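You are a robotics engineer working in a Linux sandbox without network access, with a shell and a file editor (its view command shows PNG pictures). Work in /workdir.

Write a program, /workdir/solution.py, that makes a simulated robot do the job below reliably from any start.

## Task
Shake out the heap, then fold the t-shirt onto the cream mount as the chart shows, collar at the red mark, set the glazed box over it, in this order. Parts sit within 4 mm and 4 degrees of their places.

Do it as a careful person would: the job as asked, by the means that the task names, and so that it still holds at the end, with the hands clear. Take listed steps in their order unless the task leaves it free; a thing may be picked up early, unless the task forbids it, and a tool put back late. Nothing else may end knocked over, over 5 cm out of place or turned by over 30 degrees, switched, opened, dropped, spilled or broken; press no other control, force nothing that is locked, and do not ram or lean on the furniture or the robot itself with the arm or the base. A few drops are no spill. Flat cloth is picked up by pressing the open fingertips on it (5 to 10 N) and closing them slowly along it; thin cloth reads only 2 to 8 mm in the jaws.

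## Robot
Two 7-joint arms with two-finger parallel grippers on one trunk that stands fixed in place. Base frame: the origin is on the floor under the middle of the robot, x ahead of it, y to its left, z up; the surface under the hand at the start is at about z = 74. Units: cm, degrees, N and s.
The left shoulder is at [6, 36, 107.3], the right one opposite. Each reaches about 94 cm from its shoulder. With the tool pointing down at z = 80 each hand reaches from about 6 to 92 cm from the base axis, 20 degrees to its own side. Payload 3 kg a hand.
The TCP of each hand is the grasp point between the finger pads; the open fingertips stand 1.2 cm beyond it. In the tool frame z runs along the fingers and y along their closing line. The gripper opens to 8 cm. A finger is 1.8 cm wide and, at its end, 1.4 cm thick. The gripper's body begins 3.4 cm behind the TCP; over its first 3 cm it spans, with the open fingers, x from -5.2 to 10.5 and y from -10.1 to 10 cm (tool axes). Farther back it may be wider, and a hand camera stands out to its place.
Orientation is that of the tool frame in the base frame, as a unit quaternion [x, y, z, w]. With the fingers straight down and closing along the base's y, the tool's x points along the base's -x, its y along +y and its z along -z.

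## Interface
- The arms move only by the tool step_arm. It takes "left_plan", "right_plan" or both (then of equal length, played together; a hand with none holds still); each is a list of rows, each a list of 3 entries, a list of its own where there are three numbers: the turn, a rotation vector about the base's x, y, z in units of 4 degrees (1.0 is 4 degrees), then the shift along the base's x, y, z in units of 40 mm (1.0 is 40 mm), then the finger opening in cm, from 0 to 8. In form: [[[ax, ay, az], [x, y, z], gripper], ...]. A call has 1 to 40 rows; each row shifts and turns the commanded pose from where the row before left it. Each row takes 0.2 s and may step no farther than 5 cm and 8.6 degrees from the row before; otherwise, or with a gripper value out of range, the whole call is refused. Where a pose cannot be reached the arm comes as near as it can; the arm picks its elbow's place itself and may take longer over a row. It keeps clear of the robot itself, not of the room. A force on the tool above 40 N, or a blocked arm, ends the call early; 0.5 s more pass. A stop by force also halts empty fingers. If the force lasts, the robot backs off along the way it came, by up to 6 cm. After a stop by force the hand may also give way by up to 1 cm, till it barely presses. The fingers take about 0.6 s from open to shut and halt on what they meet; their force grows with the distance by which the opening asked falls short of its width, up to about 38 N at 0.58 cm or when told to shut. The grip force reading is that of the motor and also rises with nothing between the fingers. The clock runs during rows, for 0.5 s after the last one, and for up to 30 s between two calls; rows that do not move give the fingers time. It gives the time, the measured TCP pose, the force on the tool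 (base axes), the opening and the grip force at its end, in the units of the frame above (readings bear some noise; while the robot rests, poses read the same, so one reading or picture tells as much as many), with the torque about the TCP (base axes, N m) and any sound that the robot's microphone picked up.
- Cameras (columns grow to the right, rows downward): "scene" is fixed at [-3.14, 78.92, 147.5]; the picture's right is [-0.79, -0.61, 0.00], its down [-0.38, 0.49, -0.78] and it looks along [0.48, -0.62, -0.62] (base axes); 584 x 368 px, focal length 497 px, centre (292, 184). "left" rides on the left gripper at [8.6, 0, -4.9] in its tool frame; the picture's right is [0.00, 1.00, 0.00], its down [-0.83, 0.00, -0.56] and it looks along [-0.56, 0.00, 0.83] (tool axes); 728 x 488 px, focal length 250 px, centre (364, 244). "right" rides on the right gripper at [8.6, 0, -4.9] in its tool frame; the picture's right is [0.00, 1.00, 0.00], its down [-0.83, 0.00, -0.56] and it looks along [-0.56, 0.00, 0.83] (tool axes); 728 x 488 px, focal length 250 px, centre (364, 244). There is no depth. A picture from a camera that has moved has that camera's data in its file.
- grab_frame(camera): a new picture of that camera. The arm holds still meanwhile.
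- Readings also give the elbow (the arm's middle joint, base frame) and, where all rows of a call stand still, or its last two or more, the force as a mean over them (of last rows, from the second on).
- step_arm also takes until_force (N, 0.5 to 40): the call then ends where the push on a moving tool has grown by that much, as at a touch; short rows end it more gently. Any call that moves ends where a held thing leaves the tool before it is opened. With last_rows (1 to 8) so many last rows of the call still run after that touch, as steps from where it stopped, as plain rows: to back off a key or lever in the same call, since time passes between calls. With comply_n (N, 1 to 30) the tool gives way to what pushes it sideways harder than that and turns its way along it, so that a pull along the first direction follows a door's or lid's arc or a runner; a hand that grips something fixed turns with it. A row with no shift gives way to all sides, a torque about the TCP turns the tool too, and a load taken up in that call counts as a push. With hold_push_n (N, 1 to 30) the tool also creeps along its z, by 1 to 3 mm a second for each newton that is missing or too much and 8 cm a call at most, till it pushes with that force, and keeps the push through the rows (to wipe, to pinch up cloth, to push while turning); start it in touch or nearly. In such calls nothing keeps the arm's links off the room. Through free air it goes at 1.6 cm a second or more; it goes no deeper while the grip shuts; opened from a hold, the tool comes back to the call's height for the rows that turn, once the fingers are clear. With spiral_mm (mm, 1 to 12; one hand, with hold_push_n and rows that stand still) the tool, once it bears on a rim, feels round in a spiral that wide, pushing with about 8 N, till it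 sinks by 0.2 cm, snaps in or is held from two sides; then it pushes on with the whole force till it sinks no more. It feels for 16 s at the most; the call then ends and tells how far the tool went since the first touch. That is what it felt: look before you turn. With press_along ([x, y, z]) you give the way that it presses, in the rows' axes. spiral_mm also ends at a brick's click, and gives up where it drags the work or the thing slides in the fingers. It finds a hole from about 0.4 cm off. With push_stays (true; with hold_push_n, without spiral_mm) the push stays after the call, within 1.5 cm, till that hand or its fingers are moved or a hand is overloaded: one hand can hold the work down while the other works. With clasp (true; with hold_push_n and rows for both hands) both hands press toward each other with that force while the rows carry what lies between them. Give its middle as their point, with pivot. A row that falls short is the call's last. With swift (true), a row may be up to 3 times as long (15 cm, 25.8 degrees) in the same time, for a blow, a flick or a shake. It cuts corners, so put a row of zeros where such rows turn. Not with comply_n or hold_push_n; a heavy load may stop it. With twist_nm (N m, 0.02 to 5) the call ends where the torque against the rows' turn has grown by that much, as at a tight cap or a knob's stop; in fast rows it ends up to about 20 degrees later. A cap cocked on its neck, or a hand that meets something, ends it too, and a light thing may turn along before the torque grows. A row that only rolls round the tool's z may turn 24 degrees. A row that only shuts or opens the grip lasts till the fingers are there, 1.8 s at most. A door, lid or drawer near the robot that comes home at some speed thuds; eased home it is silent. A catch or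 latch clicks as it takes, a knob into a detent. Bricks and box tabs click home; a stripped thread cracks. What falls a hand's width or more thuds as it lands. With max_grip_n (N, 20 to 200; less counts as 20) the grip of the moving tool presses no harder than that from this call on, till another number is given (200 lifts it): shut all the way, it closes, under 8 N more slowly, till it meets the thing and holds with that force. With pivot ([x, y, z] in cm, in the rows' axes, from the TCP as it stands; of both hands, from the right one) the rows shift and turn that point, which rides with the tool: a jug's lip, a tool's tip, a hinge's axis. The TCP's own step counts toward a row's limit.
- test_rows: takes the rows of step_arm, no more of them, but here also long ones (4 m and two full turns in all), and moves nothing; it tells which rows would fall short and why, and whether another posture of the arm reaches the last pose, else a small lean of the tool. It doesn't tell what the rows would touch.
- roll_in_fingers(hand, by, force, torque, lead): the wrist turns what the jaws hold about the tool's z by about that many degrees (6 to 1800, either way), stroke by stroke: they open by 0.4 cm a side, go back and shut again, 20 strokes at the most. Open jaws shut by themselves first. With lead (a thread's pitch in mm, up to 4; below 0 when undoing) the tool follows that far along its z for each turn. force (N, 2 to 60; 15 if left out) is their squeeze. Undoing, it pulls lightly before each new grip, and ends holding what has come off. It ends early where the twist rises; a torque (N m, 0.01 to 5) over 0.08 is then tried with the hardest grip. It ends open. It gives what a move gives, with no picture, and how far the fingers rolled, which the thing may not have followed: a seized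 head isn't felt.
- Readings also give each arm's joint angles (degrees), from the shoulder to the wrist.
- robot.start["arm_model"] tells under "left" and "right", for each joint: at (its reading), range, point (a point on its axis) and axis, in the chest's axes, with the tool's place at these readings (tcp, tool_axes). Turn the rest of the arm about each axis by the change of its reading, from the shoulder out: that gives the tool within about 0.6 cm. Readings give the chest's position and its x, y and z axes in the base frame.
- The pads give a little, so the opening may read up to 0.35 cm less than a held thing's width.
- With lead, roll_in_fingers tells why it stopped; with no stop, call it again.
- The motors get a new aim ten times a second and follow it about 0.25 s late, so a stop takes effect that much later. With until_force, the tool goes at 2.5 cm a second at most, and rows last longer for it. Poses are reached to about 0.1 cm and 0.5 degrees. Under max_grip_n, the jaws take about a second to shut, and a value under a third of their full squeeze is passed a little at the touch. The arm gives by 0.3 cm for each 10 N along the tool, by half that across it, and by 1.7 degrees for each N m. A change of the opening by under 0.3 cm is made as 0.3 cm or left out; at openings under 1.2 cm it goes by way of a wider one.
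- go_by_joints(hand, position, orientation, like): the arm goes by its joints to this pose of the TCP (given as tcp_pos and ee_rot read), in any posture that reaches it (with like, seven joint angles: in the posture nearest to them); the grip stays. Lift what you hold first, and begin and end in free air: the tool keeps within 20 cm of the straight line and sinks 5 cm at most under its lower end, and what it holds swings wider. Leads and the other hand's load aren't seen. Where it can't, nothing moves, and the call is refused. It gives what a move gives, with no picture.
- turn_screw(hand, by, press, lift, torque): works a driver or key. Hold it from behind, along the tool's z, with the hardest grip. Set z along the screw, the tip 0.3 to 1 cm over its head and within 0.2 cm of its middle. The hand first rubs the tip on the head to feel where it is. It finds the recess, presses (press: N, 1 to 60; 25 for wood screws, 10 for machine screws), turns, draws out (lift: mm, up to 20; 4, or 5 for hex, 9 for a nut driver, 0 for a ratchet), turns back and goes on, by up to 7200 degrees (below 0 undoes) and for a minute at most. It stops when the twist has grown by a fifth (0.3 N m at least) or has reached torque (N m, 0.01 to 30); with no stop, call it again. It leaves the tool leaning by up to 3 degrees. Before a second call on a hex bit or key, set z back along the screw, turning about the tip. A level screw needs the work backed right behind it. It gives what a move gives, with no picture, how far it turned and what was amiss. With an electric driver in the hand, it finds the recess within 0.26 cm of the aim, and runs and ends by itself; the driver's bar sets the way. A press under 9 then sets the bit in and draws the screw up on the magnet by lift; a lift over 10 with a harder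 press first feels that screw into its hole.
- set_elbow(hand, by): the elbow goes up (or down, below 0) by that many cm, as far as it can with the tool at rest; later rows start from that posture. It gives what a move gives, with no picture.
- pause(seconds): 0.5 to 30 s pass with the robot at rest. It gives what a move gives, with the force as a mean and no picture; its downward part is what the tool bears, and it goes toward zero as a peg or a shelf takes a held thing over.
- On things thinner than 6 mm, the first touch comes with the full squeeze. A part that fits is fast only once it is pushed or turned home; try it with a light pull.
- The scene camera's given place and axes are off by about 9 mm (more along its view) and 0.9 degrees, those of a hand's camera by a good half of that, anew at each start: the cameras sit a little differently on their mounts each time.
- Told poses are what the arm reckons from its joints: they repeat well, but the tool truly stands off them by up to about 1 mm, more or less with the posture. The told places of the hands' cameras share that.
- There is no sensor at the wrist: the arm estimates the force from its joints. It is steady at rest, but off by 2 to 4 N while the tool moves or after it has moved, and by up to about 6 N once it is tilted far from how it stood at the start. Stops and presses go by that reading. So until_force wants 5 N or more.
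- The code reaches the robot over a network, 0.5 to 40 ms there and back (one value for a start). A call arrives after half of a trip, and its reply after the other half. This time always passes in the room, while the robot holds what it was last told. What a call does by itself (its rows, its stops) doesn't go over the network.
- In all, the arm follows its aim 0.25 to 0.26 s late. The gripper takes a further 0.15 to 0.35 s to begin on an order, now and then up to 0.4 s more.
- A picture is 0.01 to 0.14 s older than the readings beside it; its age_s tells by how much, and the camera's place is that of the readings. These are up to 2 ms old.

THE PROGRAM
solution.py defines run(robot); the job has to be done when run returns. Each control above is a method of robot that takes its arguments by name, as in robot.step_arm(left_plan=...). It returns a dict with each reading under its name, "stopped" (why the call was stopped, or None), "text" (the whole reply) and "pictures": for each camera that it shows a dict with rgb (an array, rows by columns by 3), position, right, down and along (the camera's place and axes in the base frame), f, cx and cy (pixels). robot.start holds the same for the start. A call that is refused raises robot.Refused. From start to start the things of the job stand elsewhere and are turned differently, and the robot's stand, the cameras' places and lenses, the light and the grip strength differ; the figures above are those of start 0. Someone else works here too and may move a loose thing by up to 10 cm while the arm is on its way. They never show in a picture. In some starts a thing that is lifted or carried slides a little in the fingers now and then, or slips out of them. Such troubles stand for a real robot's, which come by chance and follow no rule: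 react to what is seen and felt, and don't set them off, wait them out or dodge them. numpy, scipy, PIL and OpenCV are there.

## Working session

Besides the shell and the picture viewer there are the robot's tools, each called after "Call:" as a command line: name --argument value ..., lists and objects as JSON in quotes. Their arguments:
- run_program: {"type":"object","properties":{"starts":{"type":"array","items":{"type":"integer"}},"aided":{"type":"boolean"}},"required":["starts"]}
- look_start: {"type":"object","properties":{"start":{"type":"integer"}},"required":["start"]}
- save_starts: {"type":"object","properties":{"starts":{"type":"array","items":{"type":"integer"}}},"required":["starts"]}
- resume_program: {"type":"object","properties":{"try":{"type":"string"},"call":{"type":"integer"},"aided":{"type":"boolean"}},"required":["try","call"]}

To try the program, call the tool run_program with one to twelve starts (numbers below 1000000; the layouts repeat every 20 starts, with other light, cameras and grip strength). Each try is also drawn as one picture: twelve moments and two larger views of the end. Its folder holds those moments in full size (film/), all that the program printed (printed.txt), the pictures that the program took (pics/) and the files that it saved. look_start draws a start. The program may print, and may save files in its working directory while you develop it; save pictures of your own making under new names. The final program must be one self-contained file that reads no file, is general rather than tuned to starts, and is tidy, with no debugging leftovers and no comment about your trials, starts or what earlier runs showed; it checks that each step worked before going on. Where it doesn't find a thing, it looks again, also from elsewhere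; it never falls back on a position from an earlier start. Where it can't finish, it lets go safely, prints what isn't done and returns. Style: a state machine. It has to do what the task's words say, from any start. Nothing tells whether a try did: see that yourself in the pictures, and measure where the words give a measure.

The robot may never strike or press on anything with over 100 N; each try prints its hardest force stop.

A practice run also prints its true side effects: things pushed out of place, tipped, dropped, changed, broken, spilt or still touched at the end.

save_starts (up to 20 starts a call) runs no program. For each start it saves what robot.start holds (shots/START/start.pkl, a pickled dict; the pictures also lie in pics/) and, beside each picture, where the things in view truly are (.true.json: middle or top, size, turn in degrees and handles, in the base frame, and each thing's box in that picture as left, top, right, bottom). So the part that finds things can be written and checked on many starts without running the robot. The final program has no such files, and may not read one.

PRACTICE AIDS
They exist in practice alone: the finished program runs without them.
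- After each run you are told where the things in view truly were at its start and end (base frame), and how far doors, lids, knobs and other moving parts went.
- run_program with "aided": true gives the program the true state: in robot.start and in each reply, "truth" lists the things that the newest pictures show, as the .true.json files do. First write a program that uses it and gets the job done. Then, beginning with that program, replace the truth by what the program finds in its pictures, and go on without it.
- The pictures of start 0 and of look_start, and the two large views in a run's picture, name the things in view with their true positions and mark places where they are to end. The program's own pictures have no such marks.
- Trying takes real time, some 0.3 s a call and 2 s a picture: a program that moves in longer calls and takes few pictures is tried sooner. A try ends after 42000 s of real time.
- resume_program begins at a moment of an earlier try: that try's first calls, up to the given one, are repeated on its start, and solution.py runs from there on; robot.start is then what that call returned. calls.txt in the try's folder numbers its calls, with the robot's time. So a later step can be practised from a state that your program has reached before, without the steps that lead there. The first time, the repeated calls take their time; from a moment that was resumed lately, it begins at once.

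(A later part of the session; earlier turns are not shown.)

View /workdir/pics/a.png

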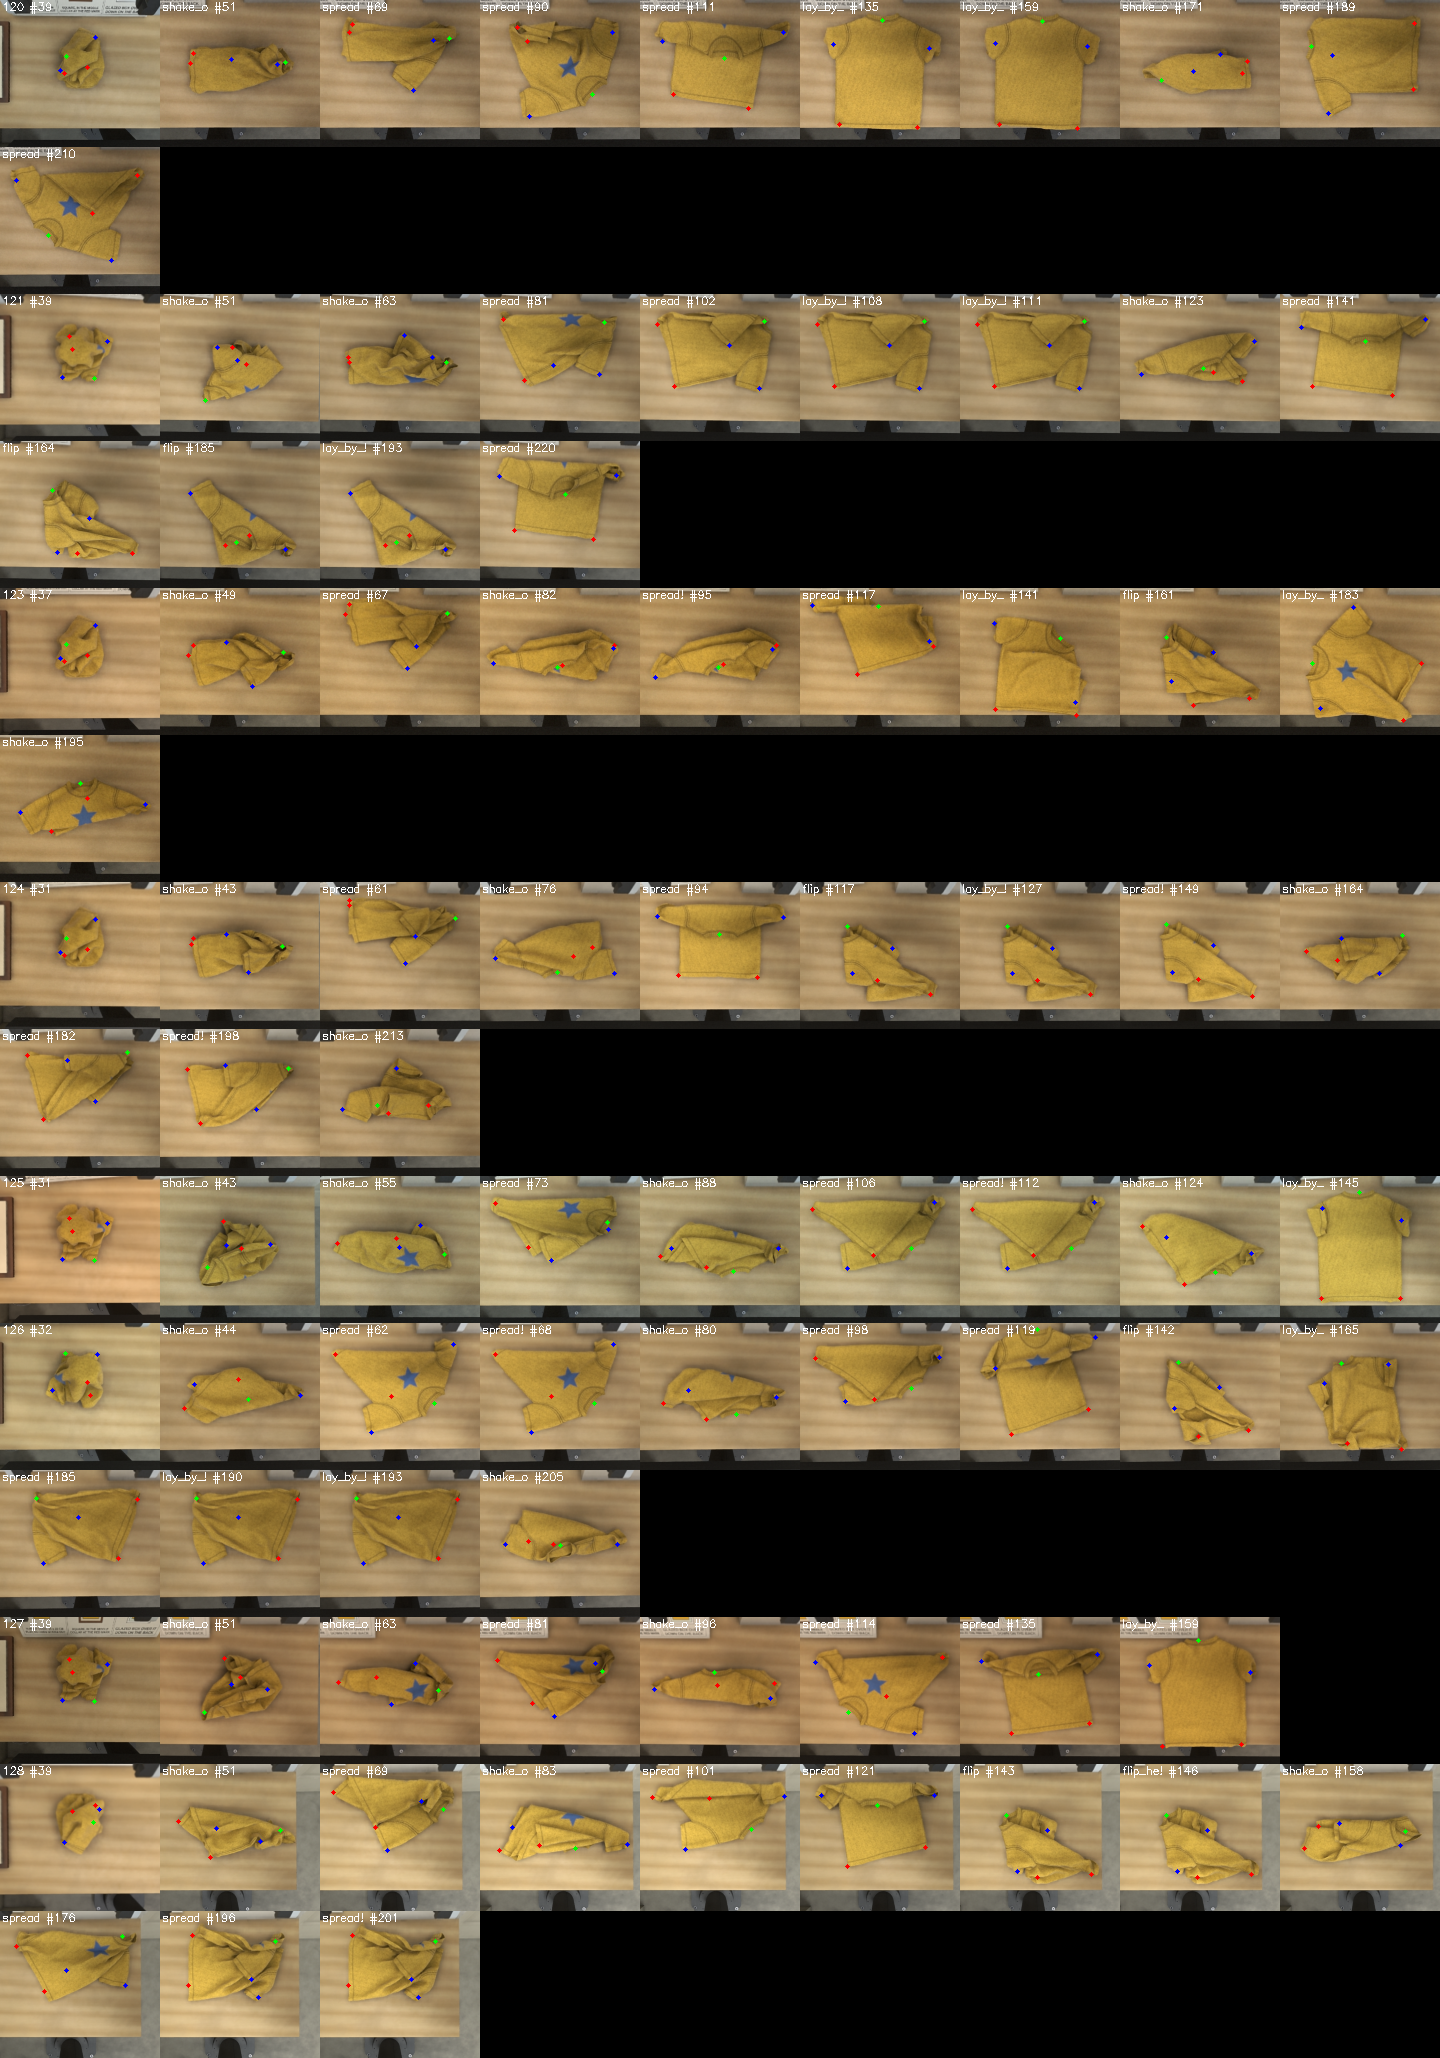

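```bash
cd /workdir; cat dev/mock.py dev/mflat.py dev/exp_dry.py
```

```text
"""Offline stand-in: kinematic hands, a PBD shirt, a painted world. For logic checks only."""
import sys, os, pickle, json, math, time
import numpy as np, cv2
from PIL import Image
from scipy.spatial import Delaunay
from scipy.spatial.transform import Rotation as Rot
from off import truth as load_truth
H = ('left', 'right'); SH = {'left': np.array([6, 36, 107.3]), 'right': np.array([6, -36, 107.3])}
HALF = [(0, 0), (12.3, 0), (12.3, 9), (11.8, 18.5), (14.4, 16.8), (19.2, 22.6), (12.3, 29), (4.2, 33), (0, 32)]
OUT = np.array(HALF + [(-u, v) for u, v in HALF[-2:0:-1]], np.float32)
def inside(poly, p): return cv2.pointPolygonTest(poly, (float(p[0]), float(p[1])), True)

class Cloth:
    def __init__(self):
        pts = []
        for a, b in zip(OUT, np.roll(OUT, -1, 0)):
            n = max(1, round(np.linalg.norm(b - a) / 2)); pts += [a + (b - a) * k / n for k in range(n)]
        pts += [(u + (j % 2), v) for j, v in enumerate(np.arange(1.8, 33, 1.75)) for u in np.arange(-20, 20, 2.0) if inside(OUT, (u + (j % 2), v)) > 1.1]
        self.uv = np.array(pts, float)
        self.tri = np.array([t for t in Delaunay(self.uv).simplices if inside(OUT, self.uv[t].mean(0)) > 0.05])
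        E = {}
        for t in self.tri:
            for k in range(3): E.setdefault(tuple(sorted((t[k], t[(k + 1) % 3]))), []).append(t[(k + 2) % 3])
        self.groups = self.colour(list(E)); self.bend = np.array([v for v in E.values() if len(v) == 2])
        self.bl = np.linalg.norm(self.uv[self.bend[:, 0]] - self.uv[self.bend[:, 1]], axis=1)
        self.x = np.c_[self.uv, np.full(len(self.uv), 74.1)]; self.v = np.zeros_like(self.x); self.air = np.zeros(len(self.x)); self.pins = {}; self.awake = 0; self.t = 0
        near = lambda p: int(np.linalg.norm(self.uv - p, axis=1).argmin())
        self.marks = [near(p) for p in ((-12.3, 0), (12.3, 0), (-19.2, 22.6), (19.2, 22.6), (0, 32))]
    def colour(self, E):
        G = []
        for e in E:
            for g, used in G:
                if e[0] not in used and e[1] not in used: g.append(e); used |= set(e); break
            else: G.append(([e], set(e)))
        return [(np.array(g)[:, 0], np.array(g)[:, 1], np.linalg.norm(self.uv[np.array(g)[:, 0]] - self.uv[np.array(g)[:, 1]], axis=1)) for g, _ in G]
    def step(self, dt, frames, floor):
        self.t += dt
        x0 = self.x; x = x0 + (self.v * 0.97 + [0, 0, -981 * dt]) * dt; fz = floor(x0) + 0.1
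        push = np.zeros(len(x))
        for it in range(3):
            d = x[self.bend[:, 1]] - x[self.bend[:, 0]]; L = np.sqrt((d * d).sum(1)) + 1e-6; c = d * (0.03 * (1 - self.bl / L))[:, None]
            np.add.at(x, self.bend[:, 0], c); np.add.at(x, self.bend[:, 1], -c)
            for a, b, l in self.groups:
                d = x[b] - x[a]; k = 1 - l / (np.sqrt((d * d).sum(1)) + 1e-6); c = d * (np.where(k > 0, 0.5, 0.2) * k)[:, None]; x[a] += c; x[b] -= c
            for h, (idx, off, tether) in self.pins.items():
                p, R = frames[h]; d = x - p; L = np.sqrt((d * d).sum(1)) + 1e-6; x = p + d * np.minimum(1, tether / L)[:, None]; x[idx] = p + off @ R.T
            pen = np.maximum(fz - x[:, 2], 0); push += pen; x[:, 2] += pen
            d = x[:, :2] - x0[:, :2]; L = np.sqrt((d * d).sum(1)) + 1e-9; x[:, :2] -= d * np.minimum(1, 0.8 * pen / L)[:, None]
        self.v = (x - x0) / dt; self.x = x; self.air[x[:, 2] > fz + 0.8] = self.t
    def pinch(self, h, p, R, width):
        l = (self.x - p) @ R
        idx = np.where((abs(l[:, 0]) < 1.4) & (abs(l[:, 1]) < width / 2 + 1.0) & (l[:, 2] > -1.5) & (l[:, 2] < 2.2))[0]
        if not len(idx): return 0
        off = l[idx] * [1, 0.1, 0] + np.c_[np.zeros((len(idx), 2)), np.minimum(1.0, abs(l[idx, 1]) - width / 2 + 1.0)]
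        self.pins[h] = (idx, off, np.linalg.norm(self.uv[:, None] - self.uv[idx], axis=2).min(1) * 1.02 + 1.6); return min(0.3 + 0.05 * len(idx), 1.0)

class Mock:
    class Refused(Exception): pass
    def __init__(self, s, out=None, flat=None):
        self.start = pickle.load(open(f'/workdir/shots/{s % 20}/start.pkl', 'rb')); self.rng = rng = np.random.default_rng(s); self.out = out
        T = load_truth(s); self.m = m = np.array(T['cream mount']['centre']); self.t = 0.0; self.calls = 0; self.awake_t = 0
        self.chart = np.array(T['folding chart']['centre'] if 'folding chart' in T else m + [26, -35, 12])[:2]
        b = T.get('glazed box') or {'centre': m + [0, -63, 0], 'yaw': 20}
        self.box = [np.array([*b['centre'][:2], 74.0]), Rot.from_euler('z', b['yaw'] + 90, degrees=True)]; self.held = None
        self.p = {h: np.array(self.start[h + '_tcp_pos']) for h in H}; self.r = {h: Rot.from_quat(self.start[h + '_ee_rot']) for h in H}
        self.g = {h: 8.0 for h in H}; self.wide = dict(self.g); self.thick = {h: 0 for h in H}; self.said = set()
        self.c = c = Cloth()
        if flat is not None: c.x = flat(c.uv, m); return
        R = Rot.random(random_state=s).as_matrix(); p0 = m + [1, -33, 35]; i = rng.integers(len(c.x)); c.x = (c.x - c.x[i]) @ R.T + p0
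        c.pins['x'] = (np.array([i]), np.zeros((1, 3)), np.linalg.norm(c.uv - c.uv[i], axis=1))
        for k in range(400):
            if k == 340: c.pins.clear()
            f = max(0, k - 120) / 220
            c.step(0.01, {'x': (p0 + [5 * math.cos(9 * f), 5 * math.sin(9 * f), -33 * min(f, 1)], np.eye(3))}, self.floor)
        c.x[:, :2] += m[:2] + [1, -33] - c.x[:, :2].mean(0)
    def floor(self, x):
        d = abs(x[:, :2] - self.m[:2])
        return np.where((d < [11, 9.5]).all(1), 75.5, np.where((x[:, 0] < self.m[0] - 21) & (x[:, 2] < 73) | (x[:, 0] < self.m[0] - 21.5), 40, 74.0))
    def truth(self):
        c = self.c; b = self.box; k = c.x[c.marks].round(1).tolist()
        return [{'name': 'cream mount', 'centre': self.m.tolist(), 'yaw': -90}, {'name': 'folding chart', 'centre': [*self.chart, 87.3], 'yaw': -90},
                {'name': 'glazed box', 'centre': (b[0] + b[1].apply([0, 0, 3.5])).round(2).tolist(), 'yaw': round(b[1].as_euler('ZXY', degrees=True)[0] - 90, 1), 'tilt': 0},
                {'name': 'baby t-shirt', 'centre': c.x.mean(0).round(1).tolist(), 'own_corners': k[:4], 'neck': k[4], 'lies_open': 0, 'top_z': round(c.x[:, 2].max(), 1)}]
    def state(self, text=''):
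        d = {'stopped': None, 'text': text, 'time': self.t, 'pictures': {}}
        for h in H:
            d.update({h + '_tcp_pos': self.p[h].round(2).tolist(), h + '_ee_rot': self.r[h].as_quat().tolist(), h + '_contact_force': [0, 0, 0], h + '_moment': [0, 0, 0],
                      h + '_finger_gap': max(self.g[h], self.thick[h]), h + '_finger_force': 0, h + '_joint angles': [0] * 7, h + '_elbow': (SH[h] + [5, 8 if h == 'left' else -8, 30]).tolist()})
        return d
    def warn(self, kind, *a):
        if (kind, self.calls) not in self.said: self.said.add((kind, self.calls)); print('      MOCK', self.calls, kind, *a)
    def body(self, h, p, r):
        loc = [(x, y, z) for x in (-5.2, 3, 10.5) for y in (-10, -5, 0, 5, 10) for z in (-3.4, -6.4) if abs(y) < 6 or x < 4] + [(5.5 * math.cos(a), 5.5 * math.sin(a), z) for a in np.arange(8) * 0.785 for z in (-12, -20, -27)]
        return p + r.apply(loc)
    def problems(self, P, R):
        out = []
        for h in H:
            F = np.linalg.norm(P[h] - R[h].apply([0, 0, 20.7]) - SH[h])
            if F > 78: out.append(f'{h} out of reach {P[h].round(0)}')
        if np.linalg.norm((P['left'] + R['left'].apply([0, 0, -20.7]) - P['right'] - R['right'].apply([0, 0, -20.7]))) < 11: out.append('wrists meet')
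        for h, o in (H, H[::-1]):
            l = R[o].inv().apply(self.body(h, P[h], R[h]) - P[o])
            if ((l[:, 0] > -5.2) & (l[:, 0] < np.where(abs(l[:, 1]) < 5, 10.5, 3.5)) & (abs(l[:, 1]) < 10) & (l[:, 2] < -3) & (l[:, 2] > -11)).any(): out.append(f'hands meet {P[h].round(0)} {P[o].round(0)}'); break
        return out
    def check(self):
        for t in self.problems(self.p, self.r): self.warn(t.split('[')[0], t)
        for h in H:
            B = np.vstack([self.body(h, self.p[h], self.r[h]), self.p[h] + self.r[h].apply([[0, y * (self.g[h] / 2 + 1.4), 1.1] for y in (-1, 1)])]); d = B[:, :2] - self.chart; where = self.p[h].round(1)
            if ((abs(d[:, 1]) < 21) & (abs(d[:, 0]) < 9.65 * (100.5 - B[:, 2]) / 26.5)).any(): self.warn(h + ' hits chart', where)
            if (B[:, 2] < 73.7).any() or (B[:, 0] > self.m[0] + 41).any(): self.warn(h + ' hits table/wall', where)
            l = self.box[1].inv().apply(B[:-2] - self.box[0])
            if ((abs(l[:, :2]) < [12.4, 10.9]).all(1) & (l[:, 2] < 7) & (l[:, 2] > 0)).any(): self.warn(h + ' hits box', where)
            if self.held and self.held[0] == h:
                F = np.linalg.norm(self.p[h] - self.r[h].apply([0, 0, 20.7]) - SH[h])
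                if F < 38: self.warn(h + ' elbow folds with box', where, round(F, 1))
                C = self.box[0] + self.box[1].apply([(x, y, 0) for x in np.linspace(-12.4, 12.4, 7) for y in np.linspace(-10.9, 10.9, 7)])
                if ((abs(C[:, :2] - self.chart) < [9.65, 21]).all(1)).any(): self.warn('box hits chart', self.box[0].round(1))
    def parse(self, plans, swift):
        assert plans and len({len(p) for p in plans.values()}) == 1 and 1 <= len(next(iter(plans.values()))) <= 40
        for p in plans.values():
            json.dumps(p)
            for a, s, g in p:
                k = 3 if swift else 1
                assert np.linalg.norm(a) * 4 <= 8.6 * k and np.linalg.norm(s) * 4 <= 5 * k and 0 <= g <= 8, (a, s, g)
    def test_rows(self, left_plan=None, right_plan=None):
        P, R, bad = dict(self.p), dict(self.r), []
        for i in range(len(left_plan or right_plan)):
            for h, p in zip(H, (left_plan, right_plan)):
                if p: P[h] = P[h] + 4 * np.array(p[i][1]); R[h] = Rot.from_rotvec(4 * np.array(p[i][0]), degrees=True) * R[h]
            bad += self.problems(P, R)
        return {'text': f'rows would fall short {bad[0]}' if bad else 'every row is in reach', 'stopped': None}
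    def advance(self, seconds, P0=None, R0=None):
        c = self.c; n = round(seconds / 0.01); self.t += seconds
        if c.pins: c.awake = 0.8
        if c.awake <= 0: return
        self.awake_t += seconds; c.awake -= seconds; P0 = P0 or self.p; R0 = R0 or self.r
        M = {h: (Rot.from_rotvec(np.outer(np.arange(1, n + 1) / n, (self.r[h] * R0[h].inv()).as_rotvec())) * R0[h]).as_matrix() for h in c.pins}
        for k in range(n): c.step(0.01, {h: (P0[h] + (self.p[h] - P0[h]) * (k + 1) / n, M[h][k]) for h in c.pins}, self.floor)
    def step_arm(self, left_plan=None, right_plan=None, swift=False, hold_push_n=None, **kw):
        plans = {h: p for h, p in zip(H, (left_plan, right_plan)) if p}; self.parse(plans, swift); self.calls += 1
        assert not (swift and hold_push_n)
        if hold_push_n:
            for h in plans: self.p[h] = self.p[h] + self.r[h].apply([0, 0, self.p[h][2] - self.floor(self.p[h][None])[0] - 1.25]); self.t += 2
        for i in range(len(next(iter(plans.values())))):
            P0, R0 = dict(self.p), dict(self.r)
            for h, p in plans.items():
                a, s, g = p[i]; self.p[h] = self.p[h] + 4 * np.array(s); self.r[h] = Rot.from_rotvec(4 * np.array(a), degrees=True) * self.r[h]
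                if g >= self.g[h] or self.p[h][2] > 79 and g > 0: self.wide[h] = g if g > 0 else self.wide[h]
                if g == 0 and self.g[h] > 0:
                    l = self.box[1].inv().apply(self.p[h] - self.box[0]); e = (abs(l[:2]) - [11.8, 10.3])
                    if abs(l[2] - 7.2) < 0.5 and abs(e.max()) < 1.2: self.held = (h, self.r[h].inv().apply(self.box[0] - self.p[h]), self.r[h].inv() * self.box[1]); self.thick[h] = 1.2
                    else: self.thick[h] = self.c.pinch(h, self.p[h], self.r[h].as_matrix(), self.wide[h])
                if g > 1 and self.thick[h]:
                    self.thick[h] = 0; self.c.pins.pop(h, None); self.c.awake = 0.8
                    if self.held and self.held[0] == h: self.held = None
                self.g[h] = g
                if self.held and self.held[0] == h: self.box = [self.p[h] + self.r[h].apply(self.held[1]), self.r[h] * self.held[2]]
            self.advance(0.2, P0, R0); self.check()
        self.advance(0.5)
        return self.state()
    def go_by_joints(self, hand, position, orientation, like=None):
        self.calls += 1; self.p[hand] = np.array(position); self.r[hand] = Rot.from_quat(orientation); self.advance(2.0); return self.state()
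    def pause(self, seconds):
        self.advance(seconds); return self.state()
    def grab_frame(self, camera):
        self.calls += 1
        if camera == 'scene': pic = dict(self.start['pictures']['scene'])
        else:
            r = self.r[camera]; pic = dict(position=self.p[camera] + r.apply([8.6, 0, -4.9]), right=r.apply([0, 1, 0]), down=r.apply([-0.829, 0, -0.559]), along=r.apply([-0.559, 0, 0.829]), f=250.2, cx=364, cy=244, age_s=0.05)
        pic['rgb'] = self.render(pic)
        if self.out:
            Image.fromarray(pic['rgb']).save(f'{self.out}/pics/{self.calls:03d}_{camera}.png', compress_level=1)
            json.dump({k: np.asarray(v).tolist() for k, v in pic.items() if k != 'rgb'}, open(f'{self.out}/pics/{self.calls:03d}_{camera}.json', 'w'))
        return {'stopped': None, 'truth': self.truth(), 'pictures': {camera: pic}}
    def render(self, pic):
        S = 2; im = np.full((int(pic['cy']) * 2 * S, int(pic['cx']) * 2 * S, 3), 95, np.uint8); A = np.array([pic['right'], pic['down'], pic['along']]); m = self.m
        def poly(P, col):
            l = (np.asarray(P, float) - pic['position']) @ A.T
            if (l[:, 2] < 1).any():
                o = []
                for a, b in zip(l, np.roll(l, -1, 0)):
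                    if a[2] >= 1: o.append(a)
                    if (a[2] >= 1) != (b[2] >= 1): o.append(a + (b - a) * (1 - a[2]) / (b[2] - a[2]))
                if len(o) < 3: return
                l = np.array(o)
            cv2.fillPoly(im, [np.round((S * (pic['f'] * l[:, :2] / l[:, 2:] + [pic['cx'], pic['cy']]) - 0.5) * 16).astype(np.int32)], [int(v) for v in col], shift=4)
        rect = lambda x0, x1, y0, y1, z: np.array([(x0, y0, z), (x1, y0, z), (x1, y1, z), (x0, y1, z)])
        poly(rect(-21, 40, -90, 30, -1) + m, (180, 148, 102)); poly(rect(-12.6, 12.6, -11.1, 11.1, -0.1) + m, (70, 48, 40)); poly(rect(-11, 11, -9.5, 9.5, 0.5) + m, (205, 192, 162))
        poly(np.array([(8.6, -0.9, 0.5), (8.6, 0.9, 0.5), (10.2, 0, 0.5)]) + m, (190, 40, 35))
        cx, cy = self.chart; poly(rect(cx - 9.65, cx + 9.65, cy - 21, cy + 21, 74), (120, 120, 115)); poly([(cx - 9.65, cy - 21, 74), (cx - 9.65, cy + 21, 74), (cx, cy + 21, 100.5), (cx, cy - 21, 100.5)], (205, 203, 195))
        for y in (-14, 0, 14): poly([(cx - 9.65 + z * 0.364, cy + y + dy, 74 + z) for z, dy in ((3.5, -2), (3.5, 2), (9, 2), (9, -2))], (200, 160, 45))
        c = self.c; X = c.x[c.tri]; n = np.cross(X[:, 1] - X[:, 0], X[:, 2] - X[:, 0]); n /= np.linalg.norm(n, axis=1)[:, None] + 1e-9
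        facing = ((pic['position'] - X.mean(1)) * n).sum(1) > 0; star = np.linalg.norm(c.uv[c.tri].mean(1) - (0, 22), axis=1) < 2.3
        for k in np.argsort(-np.linalg.norm(X.mean(1) - pic['position'], axis=1) * 0.02 + np.round(X[:, :, 2].mean(1) / 1.5) + 0.001 * c.air[c.tri].max(1)):
            poly(X[k], np.array((70, 90, 150) if star[k] and facing[k] else (172, 135, 52)) * (0.6 + 0.4 * abs(n[k, 2])))
        B = lambda P: self.box[0] + self.box[1].apply(P); O, I = rect(-12.4, 12.4, -10.9, 10.9, 7), rect(-11.2, 11.2, -9.7, 9.7, 7)
        for R_ in (I, O):
            for k in range(4): poly(B([R_[k], R_[k - 1], R_[k - 1] - [0, 0, 7], R_[k] - [0, 0, 7]]), (140, 138, 125))
        for k in range(4): poly(B([O[k], O[k - 1], I[k - 1], I[k]]), (215, 213, 205))
        for h in H:
            W = lambda P: self.p[h] + self.r[h].apply(P); g = max(self.g[h], self.thick[h]) / 2
            for s in (-1, 1):
                poly(W([(0.9, s * (g + 0.7), -1), (0.9, s * (g + 2), -1), (0.9, s * 7.5, -4), (0.9, s * 5.5, -4)]), (150, 155, 160))
                for y in (g, g + 1.4): poly(W([(-0.9, s * y, -1), (0.9, s * y, -1), (0.9, s * y, 1.2), (-0.9, s * y, 1.2)]), (35, 35, 35))
                poly(W([(0.9, s * g, -1), (0.9, s * (g + 1.4), -1), (0.9, s * (g + 1.4), 1.2), (0.9, s * g, 1.2)]), (40, 40, 40))
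            if np.linalg.norm(pic['position'] - self.p[h]) > 11:
                for z in (-4, -8, -12): poly(W(rect(-3, 3, -10, 10, z)), (200, 200, 200))
        im = cv2.resize(im, None, fx=1 / S, fy=1 / S, interpolation=cv2.INTER_AREA)
        return np.clip(im + self.rng.normal(0, 1.5, im.shape), 0, 255).astype(np.uint8)

def play(s, flat=None):
    import runpy, shutil
    out = f'/workdir/runs/mock_start{s}'; shutil.rmtree(out, ignore_errors=True); os.makedirs(out + '/pics'); os.chdir(out)
    M = Mock(s, out, flat); M.start['truth'] = M.truth(); t = time.time()
    runpy.run_path('/workdir/solution.py')['run'](M)
    print('== mock', s, 'sim %.0f s, awake %.0f s, real %.0f s, calls %d' % (M.t, M.awake_t, time.time() - t, M.calls), M.truth()[2]['centre'], M.truth()[2]['yaw'], M.m)
    return M

if __name__ == '__main__':
    for s in sys.argv[1:]: play(int(s))
"""mflat.py START ANGLE FACE : the mock from a flat shirt"""
import sys; sys.path.insert(0,'/workdir/dev')
from mock import *
import os
def flat(angle, face):
    def f(uv, m):
        p = np.c_[uv[:,1]-16.5, uv[:,0]*face] @ np.array([[math.cos(angle), math.sin(angle)], [-math.sin(angle), math.cos(angle)]])
        return np.c_[p + [m[0]-3.5, m[1]-33 if os.environ['FLAT']=='1' else max(0,m[1]-65)], np.full(len(uv), 74.1)]
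    return f
os.environ.setdefault('FLAT','1')
for a in sys.argv[1:]:
    s,ang,face=a.split(','); play(int(s), flat(math.radians(float(ang)), int(face)))


HALF = [(0, 0), (12.3, 0), (12.3, 9), (11.8, 18.5), (14.4, 16.8), (19.2, 22.6), (12.3, 29), (4.2, 33), (0, 32)]
OUT = np.array(HALF + [(-u, v) for u, v in HALF[-2:0:-1]], float)[:, ::-1]


class Fake(Shape):
    def __init__(self, poly):
        m = np.zeros(FINE.points.shape[:2], np.uint8)
        cv2.fillPoly(m, [np.round((np.array(poly) - FINE.origin) / FINE.cell).astype(np.int32)[:, ::-1]], 1)
        self.mask, self.z, self.star, self.whole = m > 0, 74.4, 0, True
        self.area, self.points, self.outline = m.sum() * 0.04, FINE.points[m > 0], FINE.outline(m > 0)
        self.centre = self.points.mean(0)

    def matches(self, view, point):
        return True


STAR = [0]
def star_area(view, far):
    return STAR[0]


class Dev(Job):
    SLIDE, WIPE = 1.0, 2.5

    def note(self, *a): pass
    def check_hold(self, hands): pass
    def view(self, hand):
        return super().view(hand) if self.real else None

    def see_shirt(self, height=0.4):
        self.look("right", camera_over((self.front + 15, self.middle), TABLE + 38), **self.rest("left"))
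        return Fake(self.polys.pop(0))

    def choose(self, options, then=None):
        n = self.robot.calls
        b = super().choose(options, then)
        if self.robot.calls - n > 7: print("   chose after", self.robot.calls - n, "#%d" % n)
        return b


def run(robot):
    job = Dev(Spy(robot)); job.real = True
    state = job.survey
    for _ in range(12):
        try:
            state = state()
        except Trouble as e:
            say(job, "TROUBLE", state.__name__, e)
            if "no longer" not in str(e): return
        if state == job.sort_out: break
    a, hc, m = job.arms, truth("shirt")["centre"], np.array(truth("cream")["centre"])
    say(job, "far", round(job.far - job.front, 1), "front", job.front, "box", job.box.centre.round(1))
    job.travel({"left": pose(hc, 90, 0), **job.rest("right")}, gap=6).line({"left": pose(hc, 77.5, 0)}, step=4).still(["left"], gap=0)
    a.line({"left": pose(hc, 108, 0)}).line({"left": pose(m[:2] + (0, 5), 108, 0)}).line({"left": pose((min(m[0] + 28, 72), m[1] + 8), 105, 0)}).line({"left": pose((min(m[0] + 28, 72), m[1] + 8), 87, 0)}).still(["left"], gap=6)
    a.line({"left": pose(m[:2] + (10, 0), 108, 0)}).play()
    job.real = False
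    o = np.array([job.front, job.middle]); hemx = np.clip(job.far - job.front - 34.5, 1.5, 4.5) - 2.5
    flat = OUT + o + (hemx, 0)
    clip = lambda lo, hi: np.c_[flat[:, 0], np.clip(flat[:, 1] - o[1], lo, hi) + o[1]]
    F = job.far - job.front
    steps = [("shake_out", [o + [(14, -19), (20, -19), (22, 0), (17, 9), (12, 0)]], 90),
             ("spread", [o + [(14, -19), (20, -19), (22, 0), (17, 17), (12, 0)]], 90),
             ("spread", [o + [(F - 6, -17), (F - 6, 17), (F - 27, 10), (F - 22, -6)]], 180),
             ("spread", [o + [(F - 6, -17), (F - 6, 17), (F - 22, 6), (F - 27, -10)]], 180),
             ("lay_by_hem", [o + [(9, -14), (2, 9), (25, 17), (30, -7)], o + [(4, 11), (4, -13), (25, -5), (25, 9)]], 1),
             ("lay_by_hem", None, 0),
             ("fold_sides", [flat], 0), ("fold_sides", [clip(-30, 7.5)], 2), ("fold_sides", [clip(-7.5, 7.5)], 4), ("fold_hem", None, 0),
             ("turn_over", [o + [(10, -7.5), (10, 7.5), (28, 7.5), (28, -7.5)]], 0)]
    for name, polys, arg in steps:
        job.robot.log.write("STATE %s\n" % name)
        try:
            job.polys = polys
            if polys and name in ("shake_out", "spread", "lay_by_hem"):
                job.shape = job.see_shirt(); job.tail = arg; job.hem = job.shape.hem(); job.folds = {}
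            STAR[0] = 9 * (arg == 1)
            if name == "fold_sides": job.folds = [{}, {1: 7.5}, {1: 7.5, -1: 7.5}][arg // 2]
            nxt = getattr(job, name)()
            if nxt == job.flip_hem: nxt()
        except Trouble as e:
            say(job, "TROUBLE", name, "#%d" % job.robot.calls, str(e)[:150])
            job.release_all()
    if START % 20 != 7: return
    job.real = True
    state = job.fetch_box
    for _ in range(8):
        try:
            state = state()
        except Trouble as e:
            say(job, "TROUBLE", state.__name__, e)
            if "no longer" not in str(e): return
        if not state: break
```

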